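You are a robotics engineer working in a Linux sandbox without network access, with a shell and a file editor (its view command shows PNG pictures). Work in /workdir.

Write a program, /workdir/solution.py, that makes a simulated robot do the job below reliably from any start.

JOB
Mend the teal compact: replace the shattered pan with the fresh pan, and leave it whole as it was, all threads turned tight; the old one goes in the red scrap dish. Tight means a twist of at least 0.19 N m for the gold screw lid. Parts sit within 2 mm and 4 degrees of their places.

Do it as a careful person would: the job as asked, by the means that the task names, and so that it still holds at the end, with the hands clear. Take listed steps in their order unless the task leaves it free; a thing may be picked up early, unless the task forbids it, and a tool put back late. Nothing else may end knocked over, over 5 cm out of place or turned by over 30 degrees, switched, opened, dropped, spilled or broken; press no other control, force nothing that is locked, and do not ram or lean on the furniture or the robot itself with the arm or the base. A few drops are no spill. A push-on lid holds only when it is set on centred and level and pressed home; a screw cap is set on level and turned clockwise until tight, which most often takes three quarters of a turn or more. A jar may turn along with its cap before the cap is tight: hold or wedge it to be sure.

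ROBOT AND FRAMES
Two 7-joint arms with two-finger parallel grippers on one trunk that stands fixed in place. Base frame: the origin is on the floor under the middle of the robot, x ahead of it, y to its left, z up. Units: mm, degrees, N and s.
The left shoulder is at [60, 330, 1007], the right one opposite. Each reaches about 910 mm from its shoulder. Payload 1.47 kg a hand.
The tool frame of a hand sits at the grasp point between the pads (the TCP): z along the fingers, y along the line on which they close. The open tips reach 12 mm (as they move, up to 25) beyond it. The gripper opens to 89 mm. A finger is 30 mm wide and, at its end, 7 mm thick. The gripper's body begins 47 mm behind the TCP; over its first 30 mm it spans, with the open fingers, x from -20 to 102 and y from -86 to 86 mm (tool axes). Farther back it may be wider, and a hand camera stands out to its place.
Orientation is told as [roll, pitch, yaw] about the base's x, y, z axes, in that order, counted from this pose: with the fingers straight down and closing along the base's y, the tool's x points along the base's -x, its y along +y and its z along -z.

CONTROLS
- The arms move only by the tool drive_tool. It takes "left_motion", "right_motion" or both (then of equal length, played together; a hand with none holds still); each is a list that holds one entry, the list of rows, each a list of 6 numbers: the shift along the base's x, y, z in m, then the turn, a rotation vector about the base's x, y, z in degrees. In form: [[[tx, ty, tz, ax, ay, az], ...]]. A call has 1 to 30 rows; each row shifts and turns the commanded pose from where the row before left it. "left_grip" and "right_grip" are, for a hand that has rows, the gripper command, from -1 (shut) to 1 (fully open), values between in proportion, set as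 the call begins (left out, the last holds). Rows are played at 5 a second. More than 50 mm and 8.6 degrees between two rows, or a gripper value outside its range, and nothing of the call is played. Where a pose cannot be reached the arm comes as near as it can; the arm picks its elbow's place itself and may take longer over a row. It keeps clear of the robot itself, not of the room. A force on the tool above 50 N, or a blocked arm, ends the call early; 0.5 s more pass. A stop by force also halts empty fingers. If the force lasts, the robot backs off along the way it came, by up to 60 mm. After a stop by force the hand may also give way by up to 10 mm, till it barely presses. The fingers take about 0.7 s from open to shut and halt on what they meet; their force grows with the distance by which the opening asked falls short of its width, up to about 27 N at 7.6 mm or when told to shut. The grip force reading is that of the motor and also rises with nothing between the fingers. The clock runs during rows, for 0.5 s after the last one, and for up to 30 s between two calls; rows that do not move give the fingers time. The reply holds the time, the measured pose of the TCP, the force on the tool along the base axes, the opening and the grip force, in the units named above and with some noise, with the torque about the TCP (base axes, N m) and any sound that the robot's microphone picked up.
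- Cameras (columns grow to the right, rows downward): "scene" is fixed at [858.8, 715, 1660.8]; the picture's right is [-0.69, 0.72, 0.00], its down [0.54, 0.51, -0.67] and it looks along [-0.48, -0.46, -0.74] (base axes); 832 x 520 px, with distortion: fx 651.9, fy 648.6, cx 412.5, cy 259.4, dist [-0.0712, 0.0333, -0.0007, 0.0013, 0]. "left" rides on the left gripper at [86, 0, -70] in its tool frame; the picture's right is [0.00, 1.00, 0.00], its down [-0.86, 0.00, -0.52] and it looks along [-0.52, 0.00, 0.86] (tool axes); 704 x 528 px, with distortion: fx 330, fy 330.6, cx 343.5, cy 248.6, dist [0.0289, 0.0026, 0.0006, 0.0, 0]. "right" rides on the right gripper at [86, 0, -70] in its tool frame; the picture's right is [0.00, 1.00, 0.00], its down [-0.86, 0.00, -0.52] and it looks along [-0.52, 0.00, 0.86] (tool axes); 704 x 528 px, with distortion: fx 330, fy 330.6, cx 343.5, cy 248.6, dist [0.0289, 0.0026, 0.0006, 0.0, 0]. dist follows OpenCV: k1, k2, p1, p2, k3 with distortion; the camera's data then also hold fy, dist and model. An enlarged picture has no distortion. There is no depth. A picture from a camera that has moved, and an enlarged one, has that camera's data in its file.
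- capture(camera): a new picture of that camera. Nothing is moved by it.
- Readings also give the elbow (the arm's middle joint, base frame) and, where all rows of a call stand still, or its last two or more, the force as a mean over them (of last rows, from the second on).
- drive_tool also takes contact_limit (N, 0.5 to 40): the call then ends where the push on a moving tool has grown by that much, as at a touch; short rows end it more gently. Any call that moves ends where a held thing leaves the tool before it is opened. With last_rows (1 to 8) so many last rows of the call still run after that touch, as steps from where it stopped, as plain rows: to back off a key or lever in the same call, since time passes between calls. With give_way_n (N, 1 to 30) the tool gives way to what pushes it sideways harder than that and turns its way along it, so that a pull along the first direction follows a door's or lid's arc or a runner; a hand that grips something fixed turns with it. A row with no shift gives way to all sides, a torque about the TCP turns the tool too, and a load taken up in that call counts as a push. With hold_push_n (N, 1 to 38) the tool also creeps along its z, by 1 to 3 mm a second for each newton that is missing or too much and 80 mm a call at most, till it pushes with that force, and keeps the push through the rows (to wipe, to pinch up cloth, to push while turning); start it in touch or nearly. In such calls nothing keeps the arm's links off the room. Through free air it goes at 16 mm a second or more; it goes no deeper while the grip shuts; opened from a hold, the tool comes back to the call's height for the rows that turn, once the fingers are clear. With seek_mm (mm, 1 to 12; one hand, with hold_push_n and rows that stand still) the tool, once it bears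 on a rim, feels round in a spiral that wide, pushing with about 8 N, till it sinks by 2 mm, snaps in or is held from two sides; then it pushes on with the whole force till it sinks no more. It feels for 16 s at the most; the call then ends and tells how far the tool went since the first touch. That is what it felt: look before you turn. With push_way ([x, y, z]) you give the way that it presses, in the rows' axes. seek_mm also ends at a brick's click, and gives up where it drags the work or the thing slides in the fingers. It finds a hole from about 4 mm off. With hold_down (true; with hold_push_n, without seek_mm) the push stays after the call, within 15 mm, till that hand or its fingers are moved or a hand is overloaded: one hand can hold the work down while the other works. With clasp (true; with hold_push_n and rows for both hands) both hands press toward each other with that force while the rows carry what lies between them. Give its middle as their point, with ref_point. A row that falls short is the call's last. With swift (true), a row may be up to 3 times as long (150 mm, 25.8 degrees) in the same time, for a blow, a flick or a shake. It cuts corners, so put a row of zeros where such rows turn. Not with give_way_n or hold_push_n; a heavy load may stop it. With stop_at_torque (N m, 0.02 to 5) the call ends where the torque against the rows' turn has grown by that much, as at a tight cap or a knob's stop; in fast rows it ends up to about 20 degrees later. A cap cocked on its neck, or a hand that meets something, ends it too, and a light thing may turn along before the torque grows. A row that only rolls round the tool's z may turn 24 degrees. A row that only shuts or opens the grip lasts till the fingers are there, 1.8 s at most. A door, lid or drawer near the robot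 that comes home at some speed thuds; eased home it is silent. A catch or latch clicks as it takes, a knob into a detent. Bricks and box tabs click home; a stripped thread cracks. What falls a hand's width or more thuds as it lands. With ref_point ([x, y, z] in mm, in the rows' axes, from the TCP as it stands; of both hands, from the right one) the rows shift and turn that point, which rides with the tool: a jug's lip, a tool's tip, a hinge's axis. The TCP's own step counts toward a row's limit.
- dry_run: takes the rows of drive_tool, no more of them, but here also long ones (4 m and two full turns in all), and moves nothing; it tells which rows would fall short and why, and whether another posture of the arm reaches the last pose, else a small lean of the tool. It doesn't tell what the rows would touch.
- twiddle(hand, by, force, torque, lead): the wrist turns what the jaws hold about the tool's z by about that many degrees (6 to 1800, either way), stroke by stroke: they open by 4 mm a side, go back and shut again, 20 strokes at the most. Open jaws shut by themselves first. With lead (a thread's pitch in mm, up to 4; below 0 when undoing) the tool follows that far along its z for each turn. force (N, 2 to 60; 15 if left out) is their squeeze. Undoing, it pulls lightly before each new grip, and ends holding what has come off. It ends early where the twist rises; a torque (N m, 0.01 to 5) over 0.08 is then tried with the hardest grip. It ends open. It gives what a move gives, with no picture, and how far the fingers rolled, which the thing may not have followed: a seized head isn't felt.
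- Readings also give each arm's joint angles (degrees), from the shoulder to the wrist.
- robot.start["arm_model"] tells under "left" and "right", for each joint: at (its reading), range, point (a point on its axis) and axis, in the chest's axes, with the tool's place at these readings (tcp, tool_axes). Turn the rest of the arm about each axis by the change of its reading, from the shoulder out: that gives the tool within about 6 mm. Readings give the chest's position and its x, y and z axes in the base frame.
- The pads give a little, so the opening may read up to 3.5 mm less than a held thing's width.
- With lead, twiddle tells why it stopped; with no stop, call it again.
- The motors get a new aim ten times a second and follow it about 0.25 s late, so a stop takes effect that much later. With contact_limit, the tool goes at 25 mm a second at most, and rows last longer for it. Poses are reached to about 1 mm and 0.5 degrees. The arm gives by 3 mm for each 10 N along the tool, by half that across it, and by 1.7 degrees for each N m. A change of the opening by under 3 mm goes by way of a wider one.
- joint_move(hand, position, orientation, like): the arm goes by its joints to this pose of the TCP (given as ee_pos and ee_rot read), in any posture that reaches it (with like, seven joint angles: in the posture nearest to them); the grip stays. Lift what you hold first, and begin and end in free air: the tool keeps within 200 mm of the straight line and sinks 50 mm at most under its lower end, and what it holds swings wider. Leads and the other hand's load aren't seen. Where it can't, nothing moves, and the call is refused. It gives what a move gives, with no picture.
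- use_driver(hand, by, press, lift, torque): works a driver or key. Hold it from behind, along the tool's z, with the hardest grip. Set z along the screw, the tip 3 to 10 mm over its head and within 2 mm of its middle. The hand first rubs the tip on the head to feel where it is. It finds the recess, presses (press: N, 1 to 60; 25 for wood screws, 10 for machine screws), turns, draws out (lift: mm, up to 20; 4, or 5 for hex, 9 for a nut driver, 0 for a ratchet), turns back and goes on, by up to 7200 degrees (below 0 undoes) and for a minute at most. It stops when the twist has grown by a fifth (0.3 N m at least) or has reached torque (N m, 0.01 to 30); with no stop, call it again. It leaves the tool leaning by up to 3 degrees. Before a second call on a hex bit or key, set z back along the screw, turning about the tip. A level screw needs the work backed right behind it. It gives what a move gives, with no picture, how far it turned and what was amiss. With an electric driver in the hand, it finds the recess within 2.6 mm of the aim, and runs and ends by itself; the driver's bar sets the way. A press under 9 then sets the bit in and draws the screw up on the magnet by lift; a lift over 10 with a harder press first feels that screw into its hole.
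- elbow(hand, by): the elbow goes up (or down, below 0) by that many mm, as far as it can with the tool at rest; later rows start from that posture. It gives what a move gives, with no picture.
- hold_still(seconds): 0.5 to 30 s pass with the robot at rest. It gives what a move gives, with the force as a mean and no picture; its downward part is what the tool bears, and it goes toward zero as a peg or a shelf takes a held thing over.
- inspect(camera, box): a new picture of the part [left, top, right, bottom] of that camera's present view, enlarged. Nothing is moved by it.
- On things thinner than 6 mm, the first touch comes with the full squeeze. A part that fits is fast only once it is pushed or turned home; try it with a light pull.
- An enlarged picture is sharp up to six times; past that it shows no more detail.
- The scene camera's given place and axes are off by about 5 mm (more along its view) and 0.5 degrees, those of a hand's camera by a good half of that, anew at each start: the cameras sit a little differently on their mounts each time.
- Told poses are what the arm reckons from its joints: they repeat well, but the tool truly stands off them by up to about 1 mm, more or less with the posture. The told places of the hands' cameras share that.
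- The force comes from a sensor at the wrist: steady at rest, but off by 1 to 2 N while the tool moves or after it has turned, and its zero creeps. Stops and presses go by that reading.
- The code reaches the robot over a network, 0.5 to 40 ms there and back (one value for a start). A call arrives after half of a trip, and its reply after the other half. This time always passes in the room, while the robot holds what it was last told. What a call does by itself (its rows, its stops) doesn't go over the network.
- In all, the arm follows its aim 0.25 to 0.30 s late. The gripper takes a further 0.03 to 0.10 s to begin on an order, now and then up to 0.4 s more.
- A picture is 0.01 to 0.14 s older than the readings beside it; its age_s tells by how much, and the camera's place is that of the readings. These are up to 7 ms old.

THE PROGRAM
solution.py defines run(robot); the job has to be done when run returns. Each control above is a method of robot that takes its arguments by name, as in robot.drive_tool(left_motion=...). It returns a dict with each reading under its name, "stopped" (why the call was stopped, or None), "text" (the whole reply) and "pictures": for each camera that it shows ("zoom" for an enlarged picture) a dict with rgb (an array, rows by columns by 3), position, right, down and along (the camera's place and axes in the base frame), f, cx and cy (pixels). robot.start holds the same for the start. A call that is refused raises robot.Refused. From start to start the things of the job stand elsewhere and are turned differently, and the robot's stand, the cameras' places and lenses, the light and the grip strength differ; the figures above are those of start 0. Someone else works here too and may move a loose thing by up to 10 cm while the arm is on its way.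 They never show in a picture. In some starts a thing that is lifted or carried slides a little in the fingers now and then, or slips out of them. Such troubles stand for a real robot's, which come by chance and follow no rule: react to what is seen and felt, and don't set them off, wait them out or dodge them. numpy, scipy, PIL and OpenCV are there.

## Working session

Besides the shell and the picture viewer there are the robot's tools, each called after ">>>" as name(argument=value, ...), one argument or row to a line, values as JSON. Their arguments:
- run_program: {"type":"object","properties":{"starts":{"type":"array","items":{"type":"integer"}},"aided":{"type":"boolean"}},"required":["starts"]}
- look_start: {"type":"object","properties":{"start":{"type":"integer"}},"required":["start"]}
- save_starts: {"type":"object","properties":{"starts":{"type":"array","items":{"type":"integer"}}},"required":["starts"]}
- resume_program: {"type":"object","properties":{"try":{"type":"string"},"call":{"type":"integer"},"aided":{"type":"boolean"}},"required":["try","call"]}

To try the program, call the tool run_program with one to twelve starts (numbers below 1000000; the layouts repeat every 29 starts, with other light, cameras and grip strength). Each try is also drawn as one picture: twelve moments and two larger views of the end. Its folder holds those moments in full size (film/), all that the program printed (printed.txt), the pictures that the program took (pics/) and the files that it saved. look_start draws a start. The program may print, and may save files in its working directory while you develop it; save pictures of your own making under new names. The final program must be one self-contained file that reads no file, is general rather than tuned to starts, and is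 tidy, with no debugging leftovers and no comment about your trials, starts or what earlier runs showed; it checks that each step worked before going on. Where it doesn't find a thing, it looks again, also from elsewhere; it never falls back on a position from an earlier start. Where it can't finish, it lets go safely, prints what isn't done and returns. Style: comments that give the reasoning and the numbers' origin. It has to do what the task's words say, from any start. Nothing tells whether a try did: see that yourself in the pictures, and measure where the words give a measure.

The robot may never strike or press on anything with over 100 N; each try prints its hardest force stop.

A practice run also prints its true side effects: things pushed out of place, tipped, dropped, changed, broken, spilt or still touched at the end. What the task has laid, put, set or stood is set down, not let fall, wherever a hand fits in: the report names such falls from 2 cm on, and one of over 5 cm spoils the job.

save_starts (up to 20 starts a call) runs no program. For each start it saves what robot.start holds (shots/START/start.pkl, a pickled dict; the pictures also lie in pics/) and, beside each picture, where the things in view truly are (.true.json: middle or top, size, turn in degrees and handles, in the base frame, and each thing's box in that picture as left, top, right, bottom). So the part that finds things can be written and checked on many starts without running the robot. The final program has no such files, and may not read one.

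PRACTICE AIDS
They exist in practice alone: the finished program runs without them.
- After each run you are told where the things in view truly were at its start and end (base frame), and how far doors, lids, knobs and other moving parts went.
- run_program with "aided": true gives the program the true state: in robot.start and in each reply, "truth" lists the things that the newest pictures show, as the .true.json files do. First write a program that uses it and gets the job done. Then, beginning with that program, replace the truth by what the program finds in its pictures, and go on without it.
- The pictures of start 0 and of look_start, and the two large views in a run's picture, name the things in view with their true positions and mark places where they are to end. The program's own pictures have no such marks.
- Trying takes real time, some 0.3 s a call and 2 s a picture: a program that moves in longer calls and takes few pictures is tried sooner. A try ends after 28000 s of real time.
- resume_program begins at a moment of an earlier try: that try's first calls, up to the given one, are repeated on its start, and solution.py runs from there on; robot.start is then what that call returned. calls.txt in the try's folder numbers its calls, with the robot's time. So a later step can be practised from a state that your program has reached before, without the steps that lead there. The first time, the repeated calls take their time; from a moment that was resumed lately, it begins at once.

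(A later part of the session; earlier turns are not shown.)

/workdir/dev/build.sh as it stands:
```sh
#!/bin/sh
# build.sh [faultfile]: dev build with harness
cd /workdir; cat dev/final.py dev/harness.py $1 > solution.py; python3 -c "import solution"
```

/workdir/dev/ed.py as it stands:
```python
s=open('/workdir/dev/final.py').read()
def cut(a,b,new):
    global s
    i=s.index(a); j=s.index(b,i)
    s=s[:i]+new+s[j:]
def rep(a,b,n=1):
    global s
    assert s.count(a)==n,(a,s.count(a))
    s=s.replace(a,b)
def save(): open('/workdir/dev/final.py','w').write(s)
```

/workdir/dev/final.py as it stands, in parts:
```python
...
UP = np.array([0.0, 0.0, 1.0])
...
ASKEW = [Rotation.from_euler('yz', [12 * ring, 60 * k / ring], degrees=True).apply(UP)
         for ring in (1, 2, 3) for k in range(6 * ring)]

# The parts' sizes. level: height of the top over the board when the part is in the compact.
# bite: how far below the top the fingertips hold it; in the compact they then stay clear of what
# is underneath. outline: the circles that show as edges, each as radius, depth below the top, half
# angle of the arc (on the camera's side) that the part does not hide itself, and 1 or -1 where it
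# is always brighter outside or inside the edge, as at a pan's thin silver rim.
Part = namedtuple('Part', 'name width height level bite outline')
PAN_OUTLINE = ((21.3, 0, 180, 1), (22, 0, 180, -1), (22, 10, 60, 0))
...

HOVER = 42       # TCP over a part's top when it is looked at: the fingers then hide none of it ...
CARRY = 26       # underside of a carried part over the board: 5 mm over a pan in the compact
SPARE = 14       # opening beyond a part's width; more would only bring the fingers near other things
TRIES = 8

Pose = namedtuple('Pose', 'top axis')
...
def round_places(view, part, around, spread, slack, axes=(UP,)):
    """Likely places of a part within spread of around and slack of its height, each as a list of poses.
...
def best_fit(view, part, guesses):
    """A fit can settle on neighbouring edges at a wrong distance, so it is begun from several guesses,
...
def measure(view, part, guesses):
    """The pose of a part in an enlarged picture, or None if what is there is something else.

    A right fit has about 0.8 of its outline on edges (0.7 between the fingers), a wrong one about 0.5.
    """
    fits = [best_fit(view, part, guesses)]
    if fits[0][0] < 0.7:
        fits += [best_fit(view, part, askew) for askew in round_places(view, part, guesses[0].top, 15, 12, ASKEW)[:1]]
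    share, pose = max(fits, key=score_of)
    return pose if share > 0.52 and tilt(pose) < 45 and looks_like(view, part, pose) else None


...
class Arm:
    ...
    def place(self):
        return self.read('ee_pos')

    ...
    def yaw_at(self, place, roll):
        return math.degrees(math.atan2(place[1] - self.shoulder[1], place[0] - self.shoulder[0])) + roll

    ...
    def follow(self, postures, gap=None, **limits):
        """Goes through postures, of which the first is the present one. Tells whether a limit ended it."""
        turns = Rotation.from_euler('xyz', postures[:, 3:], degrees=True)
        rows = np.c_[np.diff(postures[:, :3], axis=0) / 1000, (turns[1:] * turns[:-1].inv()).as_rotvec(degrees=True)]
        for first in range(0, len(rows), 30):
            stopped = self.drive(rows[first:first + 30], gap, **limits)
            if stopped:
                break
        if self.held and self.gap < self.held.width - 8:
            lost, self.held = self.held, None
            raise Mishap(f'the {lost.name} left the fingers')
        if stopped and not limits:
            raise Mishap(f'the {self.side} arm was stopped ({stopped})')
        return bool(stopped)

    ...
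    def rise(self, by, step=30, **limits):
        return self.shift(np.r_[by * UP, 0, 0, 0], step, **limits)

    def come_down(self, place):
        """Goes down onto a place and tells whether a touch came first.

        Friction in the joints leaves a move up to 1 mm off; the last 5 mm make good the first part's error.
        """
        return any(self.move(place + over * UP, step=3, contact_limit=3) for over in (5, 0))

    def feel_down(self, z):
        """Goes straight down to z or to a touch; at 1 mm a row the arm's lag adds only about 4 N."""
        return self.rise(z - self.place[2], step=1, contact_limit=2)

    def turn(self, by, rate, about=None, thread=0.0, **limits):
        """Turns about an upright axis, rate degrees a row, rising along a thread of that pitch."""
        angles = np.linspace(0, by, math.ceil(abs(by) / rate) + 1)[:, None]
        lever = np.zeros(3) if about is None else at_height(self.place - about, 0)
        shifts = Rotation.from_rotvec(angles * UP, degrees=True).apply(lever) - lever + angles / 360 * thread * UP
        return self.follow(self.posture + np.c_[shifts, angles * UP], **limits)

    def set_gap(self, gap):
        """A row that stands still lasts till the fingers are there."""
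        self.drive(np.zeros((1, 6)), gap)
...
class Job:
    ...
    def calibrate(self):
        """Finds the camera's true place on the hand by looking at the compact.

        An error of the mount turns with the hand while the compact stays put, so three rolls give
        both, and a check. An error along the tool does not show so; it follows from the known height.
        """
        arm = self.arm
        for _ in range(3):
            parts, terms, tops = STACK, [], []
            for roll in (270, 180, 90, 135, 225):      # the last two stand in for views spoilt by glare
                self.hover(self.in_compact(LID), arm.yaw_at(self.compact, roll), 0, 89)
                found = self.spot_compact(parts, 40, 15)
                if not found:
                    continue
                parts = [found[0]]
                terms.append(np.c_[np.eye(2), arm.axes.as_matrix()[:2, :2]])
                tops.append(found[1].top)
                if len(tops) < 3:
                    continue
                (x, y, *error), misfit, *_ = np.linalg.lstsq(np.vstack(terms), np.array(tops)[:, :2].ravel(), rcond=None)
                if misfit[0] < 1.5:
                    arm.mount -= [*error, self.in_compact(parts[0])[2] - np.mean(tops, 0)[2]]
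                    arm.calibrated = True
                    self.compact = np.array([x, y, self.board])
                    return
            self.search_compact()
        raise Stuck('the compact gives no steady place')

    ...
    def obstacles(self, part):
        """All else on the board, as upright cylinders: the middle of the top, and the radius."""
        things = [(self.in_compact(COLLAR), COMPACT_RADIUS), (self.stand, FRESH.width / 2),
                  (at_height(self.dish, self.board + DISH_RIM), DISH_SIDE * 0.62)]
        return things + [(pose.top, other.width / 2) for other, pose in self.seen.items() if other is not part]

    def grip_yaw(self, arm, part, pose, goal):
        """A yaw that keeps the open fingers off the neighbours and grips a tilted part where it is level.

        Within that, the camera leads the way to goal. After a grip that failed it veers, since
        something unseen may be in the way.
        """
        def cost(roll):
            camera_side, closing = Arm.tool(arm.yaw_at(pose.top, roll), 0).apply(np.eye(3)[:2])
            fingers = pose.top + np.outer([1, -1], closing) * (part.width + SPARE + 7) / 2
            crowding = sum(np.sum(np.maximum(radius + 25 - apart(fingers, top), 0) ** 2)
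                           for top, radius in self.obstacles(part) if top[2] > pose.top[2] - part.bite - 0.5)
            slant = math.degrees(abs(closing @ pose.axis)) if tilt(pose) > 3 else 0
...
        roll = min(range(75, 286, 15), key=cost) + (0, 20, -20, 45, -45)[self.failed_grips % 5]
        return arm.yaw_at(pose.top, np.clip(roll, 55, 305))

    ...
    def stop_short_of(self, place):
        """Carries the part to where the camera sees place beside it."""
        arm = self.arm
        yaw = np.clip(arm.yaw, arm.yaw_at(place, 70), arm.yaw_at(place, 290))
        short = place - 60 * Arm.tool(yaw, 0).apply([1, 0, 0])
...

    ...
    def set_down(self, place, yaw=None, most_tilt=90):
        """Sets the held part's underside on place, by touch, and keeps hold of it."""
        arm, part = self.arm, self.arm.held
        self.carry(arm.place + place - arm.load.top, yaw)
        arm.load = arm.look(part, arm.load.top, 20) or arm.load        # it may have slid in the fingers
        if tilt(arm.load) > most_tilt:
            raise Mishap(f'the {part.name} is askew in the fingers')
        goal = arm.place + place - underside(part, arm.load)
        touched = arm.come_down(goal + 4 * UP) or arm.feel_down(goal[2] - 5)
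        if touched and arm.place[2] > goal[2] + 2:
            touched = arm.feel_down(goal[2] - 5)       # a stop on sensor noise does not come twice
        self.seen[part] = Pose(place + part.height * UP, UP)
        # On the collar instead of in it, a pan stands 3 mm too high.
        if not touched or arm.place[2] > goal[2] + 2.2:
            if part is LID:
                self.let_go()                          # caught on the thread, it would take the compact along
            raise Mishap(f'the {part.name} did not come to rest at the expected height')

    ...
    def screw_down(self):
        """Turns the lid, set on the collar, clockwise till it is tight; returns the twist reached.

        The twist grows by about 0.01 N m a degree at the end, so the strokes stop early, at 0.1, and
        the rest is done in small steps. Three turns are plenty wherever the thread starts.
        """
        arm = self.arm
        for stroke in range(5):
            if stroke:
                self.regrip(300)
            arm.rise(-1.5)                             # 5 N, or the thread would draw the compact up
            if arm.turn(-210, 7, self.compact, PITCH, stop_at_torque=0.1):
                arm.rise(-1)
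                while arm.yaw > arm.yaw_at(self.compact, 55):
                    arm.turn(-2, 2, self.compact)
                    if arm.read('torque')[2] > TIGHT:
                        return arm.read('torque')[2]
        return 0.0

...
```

```bash
cd /workdir/dev && python3 - <<'EOF'
from ed import *
rep("DISH_SIDE * 0.62)]","DISH_SIDE / math.sqrt(2))]")
rep("np.clip(arm.yaw, arm.yaw_at(place, 70), arm.yaw_at(place, 290))","np.clip(arm.yaw, *(arm.yaw_at(place, roll) for roll in ROLLS))")
rep("np.clip(roll, 55, 305))","np.clip(roll, *ROLLS))")
rep("arm.yaw_at(self.compact, 55):","arm.yaw_at(self.compact, ROLLS[0]):")
cut("# The parts' sizes. level:","Part = namedtuple",'''# The parts' sizes. level: height of the top over the board when the part is in the compact.
# bite: how far below the top the fingertips hold it; in the compact they then stay clear of what
# is underneath. outline: the circles that show as edges, each as radius, depth below the top, half
# angle of the arc (on the camera's side) that the part does not hide itself, and a sign that tells
# the two edges of a pan's thin silver rim apart: outward, 1 leads onto the silver and -1 off it.
''')
cut("HOVER = 42 ","TRIES = 8",'''HOVER = 42           # TCP over a part's top when it is looked at: the fingers then hide none of it
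CARRY = 26           # underside of a carried part over the board: 5 more than the level of a seated pan
SPARE = 14           # opening beyond a part's width; more would only bring the fingers near other things
ROLLS = (55, 305)    # what the wrist can do (see Arm), less 5 degrees at either end
''')
rep('''    A right fit has about 0.8 of its outline on edges (0.7 between the fingers), a wrong one about 0.5.
    """
    fits = [best_fit(view, part, guesses)]
    if fits[0][0] < 0.7:
        fits += [best_fit(view, part, askew) for askew in round_places(view, part, guesses[0].top, 15, 12, ASKEW)[:1]]
''','''    Over half of the outline has to lie on edges, which a single circle of some other thing cannot
    give. With less than 0.7 the part may be lying askew, so tilted poses are tried as well.
    """
    fits = [best_fit(view, part, guesses)]
    if fits[0][0] < 0.7:
        places = round_places(view, part, guesses[0].top, 15, 12, ASKEW)
        fits += [best_fit(view, part, askew) for askew in places[:1]]
''')
rep('''                (x, y, *error), misfit, *_ = np.linalg.lstsq(np.vstack(terms), np.array(tops)[:, :2].ravel(), rcond=None)
                if misfit[0] < 1.5:
''','''                places = np.array(tops)[:, :2].ravel()
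                (x, y, *error), misfit, *_ = np.linalg.lstsq(np.vstack(terms), places, rcond=None)
                if misfit[0] < 1.5:                    # square mm; the arm itself is off by about 0.5 mm
''')
save()
EOF
awk 'length>116{print FILENAME":"FNR": "length}' final.py; python3 -m pyflakes final.py 2>&1 | head; sed -n '/^class Job/,/def obstacles/p' final.py | head -120
```

```text
final.py:403: 117
python3.13: No module named pyflakes
class Job:
    def __init__(self, robot):
        self.robot = robot
        self.arms = [Arm(robot, 'left'), Arm(robot, 'right')]
        self.arm = None            # the arm at work; the other waits at home
        self.board = None          # height of the board's top
        self.compact = None        # middle of the compact, at that height
        self.dish = None           # middle of the dish
        self.stand = None          # top of the little stand on which the fresh pan waits
        self.spots = None          # free places on the board
        self.seen = {}             # where each part was last seen or set down
        self.failed_grips = 0      # in a row
        self.steps = [
            ('take off the gold lid', LID, self.lay_lid_aside, self.lid_is_aside),
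            ('put the shattered pan in the red dish', OLD, self.scrap_old_pan, self.is_in_dish),
            ('set the fresh pan into the compact', FRESH, self.seat_fresh_pan, self.pan_is_seated),
            ('screw the gold lid on tight', LID, self.close_compact, self.lid_is_home),
        ]
        self.to_do = [step[0] for step in self.steps]
        self.twist = TIGHT         # with which the lid was last tightened; 0 once it is loosened

    # ---- finding things

    def in_compact(self, part):
        return self.compact + part.level * UP

    def least_lean(self, arm, places):
        return max(int(arm.lean_for(place + HOVER * UP)) for place in places)

    def best_arm(self, places, keep=0.5):
        """The arm that reaches the places most upright; the one at work may lean keep degrees more."""
        return min(self.arms, key=lambda arm: (self.least_lean(arm, places) - keep * (arm is self.arm),
                                               apart(arm.shoulder, places[0])))

    def use(self, arm):
        if self.arm not in (None, arm):
            self.arm.withdraw()
        self.arm = arm

    def overlook(self, point):
        """Brings a camera 300 mm over a point; with a lean of 12 the fingers are out of its way."""
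        self.use(self.best_arm([point], keep=15))
        self.arm.move(self.arm.within_reach(point + [-70, 0, 215], 12), 180, 12, step=45, gap=89)

    def search(self, name, around, find):
        """Looks from above, then from other places, till find returns something."""
        for shift in ([0, 0, 0], [0, 110, 0], [0, -110, 0], [-100, 0, 0], [70, 0, 0], [0, 0, 80]):
            self.overlook(around + shift)
            found = find()
            if found is not None:
                return found
        raise Stuck(f'the {name} is not to be seen')

    def search_part(self, part, around):
        return self.search(part.name, around, lambda: self.arm.look(part, around, 220, 15))

    def spot_compact(self, parts, spread, slack):
        """The compact is known by whichever of the parts is uppermost in it, with teal round about."""
        for part in parts:
            pose = self.arm.look(part, self.in_compact(part), spread, slack)
            if pose and teal(self.arm.close_up.band(pose, [30, 33, 36], part.level - BODY, 90)).mean() > 0.2:
                return part, pose
        return None

    def search_compact(self):
        _, pose = self.search('teal compact', self.compact, lambda: self.spot_compact(STACK, 220, 12))
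        self.compact = at_height(pose.top, self.board)

    def search_dish(self):
        around = at_height(self.dish, self.board + DISH_RIM / 2)
        self.dish = self.search('red dish', around, lambda: dish_from_above(self.arm.picture(), around))

    def search_spots(self):
        def find():
            spots = free_spots(self.arm.picture(), self.compact)
            return spots if len(spots) else None
        self.spots = self.search('free part of the board', self.compact, find)

    def hover(self, top, yaw, lean, gap):
        """Brings the empty hand over a part; it comes from the side only when it is high enough."""
        arm = self.arm
        place = top - HOVER * Arm.tool(yaw, lean).apply(UP)
        place = arm.within_reach(at_height(place, max(place[2], self.board + COLLAR.level + HOVER)), lean)
        if arm.place[2] < place[2] - 5:
            arm.rise(place[2] - arm.place[2])
        arm.move(place, yaw, lean, step=40, gap=gap)

    def locate(self, part, plan):
        """Gets the hand over a part and returns its pose. plan(pose) gives the arm, yaw and lean.

        A part that is not where it was is followed, and if need be searched for from above.
        """
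        from_above = None
        for _ in range(TRIES):
            expected = self.seen[part]
            arm, yaw, lean = plan(expected)
            self.use(arm)
            if not arm.calibrated:
                self.calibrate()
            self.hover(expected.top, yaw, lean, part.width + SPARE)
            # Glare or a steep tilt can spoil the close view; one just taken from above is good to 1.5 mm.
            pose = arm.look(part, expected.top, 110) or from_above
            if pose is None:
                self.seen[part] = from_above = self.search_part(part, at_height(expected.top, self.board + 15))
                continue
            self.seen[part], from_above = pose, None
            if np.linalg.norm(pose.top - expected.top) < 8 and abs(tilt(pose) - tilt(expected)) < 4:
                return pose
        raise Stuck(f'the {part.name} gives no steady place')

    def plan_look(self, pose):
        """For a look alone, the hand stays as it is if it can."""
        arm = self.best_arm([pose.top], keep=10)
        lean = min(self.least_lean(arm, [pose.top]), 30)
        near = arm is self.arm and apart(arm.place, pose.top) < 60 and arm.place[2] < self.board + 120
        if near and lean <= arm.lean and 45 < arm.yaw - arm.yaw_at(pose.top, 0) < 315:
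            return arm, arm.yaw, arm.lean
        return arm, arm.yaw_at(pose.top, 180), lean

    def calibrate(self):
```

```bash
cd /workdir/dev && python3 - <<'EOF'
from ed import *
cut("    def feel_down(self, z):","    def turn(self",'''    def feel_down(self, z):
        """Goes straight down to z or to a touch; at 1 mm a row the arm's lag adds only about 4 N.

        The moving sensor is off by up to 2 N, so a touch counts only when it comes twice at one height.
        """
        first = math.inf
        while self.rise(z - self.place[2], step=1, contact_limit=2):
            if first - self.place[2] < 1.5:
                return True
            first = self.place[2]
        return False

''')
cut("        touched = arm.come_down(goal + 4 * UP) or","        self.seen[part] = Pose(place + part.height",'''        arm.come_down(goal + 4 * UP)
        touched = arm.feel_down(goal[2] - 5)
''')
rep('''        rows = np.c_[np.diff(postures[:, :3], axis=0) / 1000, (turns[1:] * turns[:-1].inv()).as_rotvec(degrees=True)]
''','''        rows = np.c_[np.diff(postures[:, :3], axis=0) / 1000,
                     (turns[1:] * turns[:-1].inv()).as_rotvec(degrees=True)]
''')
save()
EOF
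cd ..; sh dev/build.sh; sed -n '/def calibrate/,/def regrip/p' dev/final.py | sed -n '28,200p'
```

```text
        raise Stuck('the compact gives no steady place')

    def find_bench(self):
        """Unfolds the arms and finds the dish, whose red shows from afar; it stands on the board."""
        views = [View(picture) for picture in self.robot.start['pictures'].values()]
        folded = [arm for arm in self.arms if not arm.unfold()]
        if not all([arm.unfold() for arm in folded]):          # the other arm may have been in the way
            raise Stuck('an arm cannot get to its working posture')
        for inward in (None, 35, 0, 65):
            if inward is not None:
                for arm in self.arms:
                    arm.move(arm.home, 180 - inward * np.sign(arm.shoulder[1]), 35)
                views = [View(self.robot.capture(camera=name)['pictures'][name])
                         for name in ('scene', 'left', 'right')]
                for arm in self.arms:
                    arm.move(arm.home, 180, 0)
            self.dish = dish_from_afar(views)
            if self.dish is not None:
                return
        raise Stuck('the red dish is not to be seen')

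    def feel_height(self):
        """A touch on the lid gives the board's height, and with it the camera's height on the hand.

        Opened by 43 mm, the 7 mm fingertips come down on the metal ring and not on the window.
        """
        arm = self.arm
        expected = self.in_compact(LID) + tip_reach(43) * UP
        arm.set_gap(43)
        arm.move(expected + 16 * UP)
        if not arm.feel_down(expected[2] - 15):
            raise Stuck('the lid is not felt where it is seen')
        error = arm.place[2] - expected[2]
        arm.mount[2] -= error
        self.board += error
        self.compact = at_height(self.compact, self.board)
        arm.rise(25)

    def survey(self):
        """Finds all that the job needs before anything is taken apart."""
        self.find_bench()
        # So far the height is good to about 20 mm, and the compact is only known to be near the dish.
        self.compact = self.dish - DISH_RIM / 2 * UP
        _, lid = self.search('teal compact', self.compact, lambda: self.spot_compact([LID], 250, 30))
        self.compact = lid.top - LID.level * UP
        self.board = self.compact[2]
        self.use(self.best_arm([lid.top]))
        if self.least_lean(self.arm, [lid.top]):
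            raise Stuck('the compact is too far off for an upright hand')
        self.calibrate()
        self.feel_height()
        self.seen = {part: Pose(self.in_compact(part), UP) for part in (LID, OLD)}
        self.search_spots()
        self.seen[FRESH] = self.search_part(FRESH, self.compact + 15 * UP)
        self.stand = underside(FRESH, self.seen[FRESH])

    # ---- taking up and setting down

    def obstacles(self, part):
        """All else on the board, as upright cylinders: the middle of the top, and the radius."""
        things = [(self.in_compact(COLLAR), COMPACT_RADIUS), (self.stand, FRESH.width / 2),
                  (at_height(self.dish, self.board + DISH_RIM), DISH_SIDE / math.sqrt(2))]
        return things + [(pose.top, other.width / 2) for other, pose in self.seen.items() if other is not part]

    def grip_yaw(self, arm, part, pose, goal):
        """A yaw that keeps the open fingers off the neighbours and grips a tilted part where it is level.

        Within that, the camera leads the way to goal. After a grip that failed it veers, since
        something unseen may be in the way.
        """
        def cost(roll):
            camera_side, closing = Arm.tool(arm.yaw_at(pose.top, roll), 0).apply(np.eye(3)[:2])
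            fingers = pose.top + np.outer([1, -1], closing) * (part.width + SPARE + 7) / 2
            crowding = sum(np.sum(np.maximum(radius + 25 - apart(fingers, top), 0) ** 2)
                           for top, radius in self.obstacles(part) if top[2] > pose.top[2] - part.bite - 0.5)
            slant = math.degrees(abs(closing @ pose.axis)) if tilt(pose) > 3 else 0
            return crowding + 10 * slant ** 2 - 50 * camera_side @ unit(goal - pose.top)
        roll = min(range(75, 286, 15), key=cost) + (0, 20, -20, 45, -45)[self.failed_grips % 5]
        return arm.yaw_at(pose.top, np.clip(roll, *ROLLS))

    def close_in(self, part, pose):
        """From over the part down around it, and shuts the fingers."""
        arm = self.arm
        # A leaning fingertip's lower corner is deeper than its middle, by half its 30 mm width.
        tips = pose.top - part.bite * pose.axis + 15 * math.sin(math.radians(arm.lean)) * UP
        goal = tips - tip_reach(part.width) * arm.axes.apply(UP)
        arm.move(at_height(goal, arm.place[2]))
        self.failed_grips += 1                         # unless it gets to the end
        if arm.come_down(goal) and arm.place[2] > goal[2] + 1.5:
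            raise Mishap(f'a finger met something beside the {part.name}')
        arm.grip(part, pose)
        self.failed_grips = 0

    def lift(self):
        """No higher than needed: a part that slips out then has little way to fall."""
        arm = self.arm
        arm.rise(max(self.board + CARRY - underside(arm.held, arm.load)[2], 6), step=6)

    def pick_up(self, part, goal, most_lean):
        """Takes up a part. Tells whether this hand can bring it on to goal with at most that lean.

        The lean is the same at both ends, so that a part that lay level arrives level.
        """
        def plan(pose):
            places = [pose.top, goal]
            if self.least_lean(self.best_arm(places), places) > most_lean:
                places = [pose.top]
            arm = self.best_arm(places)
            lean = self.least_lean(arm, places)
            if lean > 30:
                raise Stuck(f'the {part.name} is out of reach')
            return arm, arm.yaw_at(np.mean(places, 0), 180) if lean else self.grip_yaw(arm, part, pose, goal), lean

        self.close_in(part, self.locate(part, plan))
        self.lift()
        return self.least_lean(self.arm, [goal]) <= self.arm.lean <= most_lean

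    def stop_short_of(self, place):
        """Carries the part to where the camera sees place beside it."""
        arm = self.arm
        yaw = np.clip(arm.yaw, *(arm.yaw_at(place, roll) for roll in ROLLS))
        short = place - 60 * Arm.tool(yaw, 0).apply([1, 0, 0])
        self.carry(arm.within_reach(at_height(short, arm.place[2]), arm.lean), yaw)

    def carry(self, place, yaw=None):
        arm, part = self.arm, self.arm.held
        try:
            arm.move(at_height(place, arm.place[2]), yaw)
        finally:
            self.seen[part] = Pose(at_height(arm.place, self.board + part.height), UP)

    def set_down(self, place, yaw=None, most_tilt=90):
        """Sets the held part's underside on place, by touch, and keeps hold of it."""
        arm, part = self.arm, self.arm.held
        self.carry(arm.place + place - arm.load.top, yaw)
        arm.load = arm.look(part, arm.load.top, 20) or arm.load        # it may have slid in the fingers
        if tilt(arm.load) > most_tilt:
            raise Mishap(f'the {part.name} is askew in the fingers')
        goal = arm.place + place - underside(part, arm.load)
        arm.come_down(goal + 4 * UP)
        touched = arm.feel_down(goal[2] - 5)
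        self.seen[part] = Pose(place + part.height * UP, UP)
        # On the collar instead of in it, a pan stands 3 mm too high.
        if not touched or arm.place[2] > goal[2] + 2.2:
            if part is LID:
                self.let_go()                          # caught on the thread, it would take the compact along
            raise Mishap(f'the {part.name} did not come to rest at the expected height')

    def let_go(self):
        self.arm.release()
        self.arm.rise(25)

    def lay_aside(self):
        """Lays the held part on the nearest free spot, if possible one that both arms reach upright."""
        arm, part = self.arm, self.arm.held
        for _ in range(TRIES):
            over = self.spots + (CARRY + HOVER) * UP
            # Beside the part, the opening fingers need 20 mm.
            crowding = sum(np.maximum(radius + part.width / 2 + 20 - apart(self.spots, top), 0)
                           for top, radius in self.obstacles(part))
            cost = (apart(self.spots, arm.place) + 10 * crowding + 20 * sum(a.lean_for(over) for a in self.arms)
                    + 1000 * (arm.lean_for(over) > arm.lean))
            spot = self.spots[cost.argmin()]
            self.stop_short_of(spot)
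            rgb = arm.picture().band(Pose(spot, UP), range(4, 30, 2))
            if (red(rgb) | warm(rgb)).mean() < 0.05:           # nothing has been put there meanwhile
                self.set_down(spot)
                return self.let_go()
            self.spots = self.spots[apart(self.spots, spot) > 30]
            if not len(self.spots):
                break
        raise Stuck(f'there is no free spot for the {part.name}')
```

>>> run_program(
  starts=[27,28],
  aided=true,
)

```text
start 27: the program ran to its end; ended at 210 s after 171 calls; force stops 0; side effects: none; picture: runs/027_start27/film.png
truly, at the start (base frame, mm): fresh pan middle [628.0, 115.0, 780.0], turned -90.0 degrees; gold screw lid middle [628.0, 0.0, 786.0], turned -90.0 degrees; shattered pan middle [628.0, 0.0, 784.0], turned -90.0 degrees; scrap dish top [616.0, -125.0, 772.0], turned -90.0 degrees; small work board middle [588.0, 0.0, 767.0], turned -90.0 degrees; teal compact middle [628.0, 0.0, 775.0], turned -90.0 degrees; red scrap dish middle [616.0, -125.0, 776.0], turned -90.0 degrees
truly, at the end (base frame, mm): fresh pan middle [629.0, 0.0, 784.0], turned -91.0 degrees; gold screw lid middle [629.0, 0.0, 786.0], turned 120.0 degrees; shattered pan middle [618.0, -122.0, 777.0], turned -90.0 degrees; scrap dish top [616.0, -125.0, 772.0], turned -90.0 degrees; red scrap dish middle [616.0, -125.0, 776.0], turned -90.0 degrees; small work board middle [589.0, 0.0, 767.0], turned -90.0 degrees
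truly, parts that move: palette lid turns from 0 (shut) to 180 (open) degrees: 180 at the start, 180 to 180 on the way, 180 at the end

start 28: the program ran to its end; ended at 214 s after 173 calls; force stops 0; side effects: none; picture: runs/027_start28/film.png
truly, at the start (base frame, mm): fresh pan middle [678.0, 115.0, 780.0], turned -90.0 degrees; gold screw lid middle [678.0, 0.0, 786.0], turned -90.0 degrees; shattered pan middle [678.0, 0.0, 784.0], turned -90.0 degrees; scrap dish top [666.0, -125.0, 772.0], turned -90.0 degrees; red scrap dish middle [666.0, -125.0, 776.0], turned -90.0 degrees; small work board middle [638.0, 0.0, 767.0], turned -90.0 degrees; teal compact middle [678.0, 0.0, 775.0], turned -90.0 degrees
truly, at the end (base frame, mm): fresh pan middle [680.0, -1.0, 784.0], turned -91.0 degrees; gold screw lid middle [680.0, -1.0, 786.0], turned 107.0 degrees; shattered pan middle [667.0, -127.0, 777.0], turned -90.0 degrees; scrap dish top [667.0, -126.0, 772.0], turned -90.0 degrees; red scrap dish middle [667.0, -126.0, 776.0], turned -90.0 degrees
truly, parts that move: palette lid turns from 0 (shut) to 180 (open) degrees: 180 at the start, 180 to 180 on the way, 180 at the end
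```

```bash
cd /workdir && grep -v "capture\|inspect" runs/027_start28/log.txt | grep "screw_down\|unscrew/[tr]\|regrip\|set_down/feel\|set_down/come\|LOOK . gold\|LOOK . fresh\|feel_height" | sed 's/stopped in row.*/STOP/; s/ mount.*//; s/close_compact\///;s/take_lid\///' | sed "s/'fresh [^']*',\? \?//; s/'shatt [^']*',\? \?//; s/'scrap [^']*',\? \?//" | cut -c1-230
```

```text
  LOOK r gold lid [678.3  -3.1 790. ] tilt 0.0 err [ 0.3 -3.1 -3. ] q [0.85]
  LOOK r gold lid [680.    0.5 791. ] tilt 0.2 err [ 2.   0.5 -2. ] q [0.76]
  LOOK r gold lid [679.1  -2.8 790.5] tilt 0.2 err [ 1.1 -2.8 -2.5] q [0.83]
  LOOK r gold lid [676.2  -1.4 790.5] tilt 0.1 err [-1.8 -1.4 -2.5] q [0.84]
15 r survey/feel_height/set_gap 27.3 [679.1, -4.0, 831.0] [-0.1, 0.0, 118.1] F [0.6, -0.2, 3.7] T 0.05 gap 43.1  
16 r survey/feel_height 28.0 [678.4, -0.1, 830.0] [0.0, 0.0, 118.1] F [0.7, -0.3, 3.9] T 0.04 gap 43.1  
17 r feel_height/feel_down/rise 32.0 [677.8, -0.1, 815.9] [0.0, 0.0, 118.1] F [-0.2, 0.0, 0.4] T 0.01 gap 43.1  STOP
18 r feel_height/feel_down/rise 33.2 [677.8, -0.1, 815.9] [0.0, 0.0, 118.1] F [0.1, -0.1, 0.9] T 0.0 gap 43.1  STOP
19 r survey/feel_height/rise 34.1 [678.5, -1.0, 840.7] [-0.1, 0.0, 118.0] F [0.3, 0.6, 0.2] T 0.02 gap 43.1  
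  LOOK r fresh pan [678.  114.4 784. ] tilt 0.5 err [ 0.  -0.6 -1. ] q [0.89, 0.9]
  LOOK r gold lid [677.9  -0.3 791.9] tilt 0.0 err [-0.1 -0.3 -1.1] q [0.84]
33 r unscrew/rise 48.6 [678.0, -0.6, 803.1] [0.0, 0.0, 98.1] F [-0.5, -0.1, 1.9] T 0.01 gap 56.1  
34 r unscrew/turn 53.4 [677.7, -0.2, 804.6] [0.0, 0.1, -41.7] F [-0.8, -0.1, 0.8] T -0.03 gap 56.1 ['screw [678.0, 0.0, 787.0] y130.0 t0'] 
35 r regrip/release/set_gap 54.4 [678.0, -0.3, 803.4] [0.0, 0.1, -41.7] F [-0.5, 0.0, -1.8] T -0.02 gap 70.4  
36 r unscrew/regrip 55.1 [678.1, -0.3, 803.7] [0.0, 0.1, -41.7] F [-0.5, 0.1, -1.8] T -0.02 gap 70.4  
37 r unscrew/regrip/turn 58.2 [678.3, 0.0, 804.5] [0.2, -0.2, 97.8] F [-0.8, 0.4, 0.0] T -0.01 gap 70.4  
38 r unscrew/regrip 59.0 [677.8, -0.6, 804.2] [-0.2, 0.0, 97.9] F [-0.1, 0.3, 0.1] T 0.02 gap 70.4  
39 r regrip/grip/set_gap 60.5 [678.1, -0.4, 804.6] [-0.3, 0.1, 97.9] F [-0.8, -0.3, 2.4] T 0.01 gap 56.3  
40 r unscrew/rise 61.2 [678.1, -0.4, 804.6] [-0.3, 0.1, 97.9] F [-1.3, -0.7, 3.8] T 0.0 gap 56.3  
41 r unscrew/turn 65.6 [677.7, -0.5, 805.7] [0.1, 0.2, -41.7] F [-0.2, -0.6, 0.8] T -0.02 gap 56.3 ['screw [678.0, 0.0, 788.0] y-10.0 t1'] 
  LOOK r gold lid [588.1  17.6 806.9] tilt 0.6 err [ 0.1 -0.4 -0.1] q [0.83]
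50 r lay_aside/set_down/come_down 72.1 [588.1, 18.1, 800.3] [0.0, 0.0, -41.9] F [-0.1, -0.1, 0.2] T 0.0 gap 56.3 ['screw [588.0, 19.0, 783.0] y-10.0 t0'] 
51 r lay_aside/set_down/come_down 73.0 [587.2, 17.0, 796.1] [-0.1, 0.1, -41.9] F [0.5, -0.4, -0.2] T 0.0 gap 56.3 ['screw [587.0, 18.0, 779.0] y-10.0 t0'] 
52 r set_down/feel_down/rise 75.1 [587.5, 17.3, 792.1] [0.0, 0.1, -41.9] F [0.3, 0.3, 0.4] T -0.01 gap 56.3 ['screw [588.0, 18.0, 775.0] y-10.0 t0'] STOP
53 r set_down/feel_down/rise 76.3 [587.4, 17.3, 792.1] [0.0, 0.1, -41.9] F [-0.1, 0.1, 0.2] T 0.0 gap 56.3 ['screw [587.0, 18.0, 775.0] y-10.0 t0'] STOP
  LOOK r gold lid [587.5  17.5 781.1] tilt 0.2 err [ 0.5 -0.5 -0.9] q [0.84]
75 r scrap_old_pan/set_down/come_down 100.0 [667.5, -127.0, 808.7] [-0.3, 0.0, 103.2] F [0.0, -0.2, -0.2] T 0.0 gap 43.6 [] 
76 r scrap_old_pan/set_down/come_down 101.0 [665.8, -126.7, 803.1] [-0.2, 0.0, 103.2] F [-0.3, -0.1, 0.1] T 0.0 gap 43.6 [] 
77 r set_down/feel_down/rise 103.1 [666.1, -126.8, 800.0] [-0.2, 0.0, 103.2] F [0.1, -0.1, -0.1] T 0.01 gap 43.6 [] STOP
78 r set_down/feel_down/rise 104.3 [666.1, -126.8, 800.0] [-0.2, 0.0, 103.2] F [-0.1, -0.2, 0.4] T 0.01 gap 43.6  STOP
  LOOK l gold lid None err None q [0.42, 0.4]
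  LOOK l fresh pan None err None q [0.44, 0.31]
  LOOK l fresh pan [679.5 113.7 785. ] tilt 0.3 err [ 1.5 -1.3 -0. ] q [0.84]
  LOOK l fresh pan [679.8  -1.4 803. ] tilt 1.2 err [ 0.8 -0.4  0. ] q [0.6, 0.41]
117 l seat_fresh_pan/set_down/come_down 143.6 [677.3, -1.8, 816.1] [0.1, 0.0, 85.9] F [0.0, 0.0, -0.1] T 0.0 gap 43.6 [] 
118 l seat_fresh_pan/set_down/come_down 144.6 [677.1, -2.6, 811.2] [0.1, 0.0, 85.9] F [-0.2, 0.1, -0.4] T 0.0 gap 43.6 [] 
119 l set_down/feel_down/rise 146.4 [677.6, -2.6, 807.7] [0.1, 0.0, 85.9] F [-0.1, 0.4, -0.2] T 0.01 gap 43.6 [] STOP
120 l set_down/feel_down/rise 147.7 [677.7, -2.6, 807.7] [0.1, 0.0, 85.9] F [-0.1, -0.1, 0.5] T 0.0 gap 43.6  STOP
  LOOK l fresh pan [678.8  -2.1 789.3] tilt 0.5 err [ 0.8 -1.1  0.3] q [0.74]
  LOOK l gold lid [589.4  17.1 781.4] tilt 0.3 err [ 2.4 -0.9 -0.6] q [0.91]
  LOOK l fresh pan [679.6  -1.2 789.9] tilt 0.1 err [ 1.6 -0.2  0.9] q [0.91]
  LOOK l gold lid [682.   -3.9 808.2] tilt 0.3 err [1.  0.1 0.2] q [0.89]
140 l set_down/come_down 167.4 [678.1, 1.7, 815.2] [-0.1, -0.2, -88.1] F [0.0, -0.1, -0.1] T 0.0 gap 56.3 ['screw [678.0, -1.0, 797.0] y98.0 t0'] 
141 l set_down/come_down 168.4 [677.6, 0.7, 809.2] [-0.1, -0.2, -88.1] F [0.0, -0.2, 0.0] T 0.01 gap 56.3 ['screw [678.0, -2.0, 791.0] y98.0 t0'] 
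142 l set_down/feel_down/rise 169.8 [677.7, 1.7, 806.2] [-0.1, -0.2, -88.0] F [-0.1, 0.3, -0.3] T 0.0 gap 56.3 ['screw [678.0, -1.0, 788.0] y98.0 t0', 'teal [678.0, -1.0, 775.0] y-90.0 t0'] STOP
143 l set_down/feel_down/rise 170.9 [677.7, 1.7, 806.2] [-0.1, -0.2, -88.0] F [-0.1, 0.2, 0.4] T 0.0 gap 56.3  STOP
144 l screw_down/rise 171.7 [677.7, 1.7, 806.2] [0.0, -0.2, -88.0] F [-0.8, 0.6, 1.9] T -0.01 gap 56.3  
145 l screw_down/turn 182.6 [679.0, -3.5, 804.7] [0.2, -0.2, 62.2] F [-5.9, 3.8, 4.3] T 0.05 gap 56.3 ['screw [680.0, -1.0, 787.0] y-112.0 t0', 'teal [680.0, -1.0, 775.0] y-90.0 t0', 'work [639.0, -1.0, 767.0] y-90.0 t0', ] 
146 l regrip/release/set_gap 184.0 [678.9, -3.4, 804.8] [0.1, -0.2, 62.2] F [-0.7, 0.5, 0.8] T -0.01 gap 70.4  
147 l screw_down/regrip 184.8 [680.8, -2.9, 803.9] [0.1, 0.3, 62.1] F [-0.8, 0.3, 0.6] T -0.01 gap 70.4  
148 l screw_down/regrip/turn 187.5 [680.4, -3.3, 803.4] [-0.1, 0.2, -88.1] F [-0.2, 0.1, -0.3] T 0.0 gap 70.4  
149 l screw_down/regrip 188.3 [679.7, -0.4, 804.3] [-0.1, 0.2, -88.4] F [-0.2, 0.0, -0.2] T 0.0 gap 70.4  
150 l regrip/grip/set_gap 189.8 [679.8, -0.5, 804.7] [0.0, 0.2, -88.4] F [-0.1, -0.1, -0.1] T 0.0 gap 56.8  
151 l screw_down/rise 190.5 [679.8, -0.5, 804.7] [0.0, 0.2, -88.4] F [-1.6, 0.7, 2.8] T 0.0 gap 56.8 ['work [640.0, -1.0, 767.0] y-90.0 t0'] 
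152 l screw_down/turn 197.5 [679.9, -1.5, 804.0] [-0.1, 0.2, 143.8] F [0.8, 1.2, 0.4] T -0.08 gap 56.8 ['screw [679.0, -1.0, 786.0] y120.0 t0', 'teal [679.0, -1.0, 775.0] y-90.0 t0'] STOP
153 l screw_down/rise 198.3 [679.8, -1.5, 804.0] [-0.1, 0.2, 143.9] F [1.0, 0.7, 0.9] T -0.07 gap 56.8  
154 l screw_down/turn 199.0 [680.2, -1.6, 803.9] [-0.1, 0.2, 142.3] F [0.7, 0.3, 1.6] T 0.13 gap 56.8 ['screw [680.0, -1.0, 786.0] y119.0 t0', 'teal [680.0, -1.0, 775.0] y-90.0 t0'] 
155 l screw_down/turn 199.8 [680.1, -1.5, 803.9] [-0.1, 0.2, 140.3] F [0.3, 0.1, 1.8] T 0.11 gap 56.8  
156 l screw_down/turn 200.6 [680.0, -1.4, 803.9] [-0.1, 0.2, 138.2] F [0.1, 0.5, 1.6] T 0.14 gap 56.8  
157 l screw_down/turn 201.3 [679.9, -1.4, 803.9] [0.0, 0.2, 136.4] F [0.6, 0.3, 1.7] T 0.18 gap 56.8  
158 l screw_down/turn 202.1 [679.9, -1.4, 803.9] [0.0, 0.2, 134.4] F [0.9, 0.2, 1.9] T 0.23 gap 56.8  
159 l screw_down/turn 202.8 [679.9, -1.4, 803.9] [0.0, 0.2, 132.5] F [0.8, 0.1, 1.8] T 0.26 gap 56.8  
160 l screw_down/turn 203.6 [679.9, -1.5, 803.9] [0.0, 0.2, 130.6] F [0.8, -0.2, 2.0] T 0.28 gap 56.8  
  LOOK l gold lid [681.2  -1.5 792.4] tilt 0.3 err [ 1.2 -0.5 -0.6] q [0.87]
```

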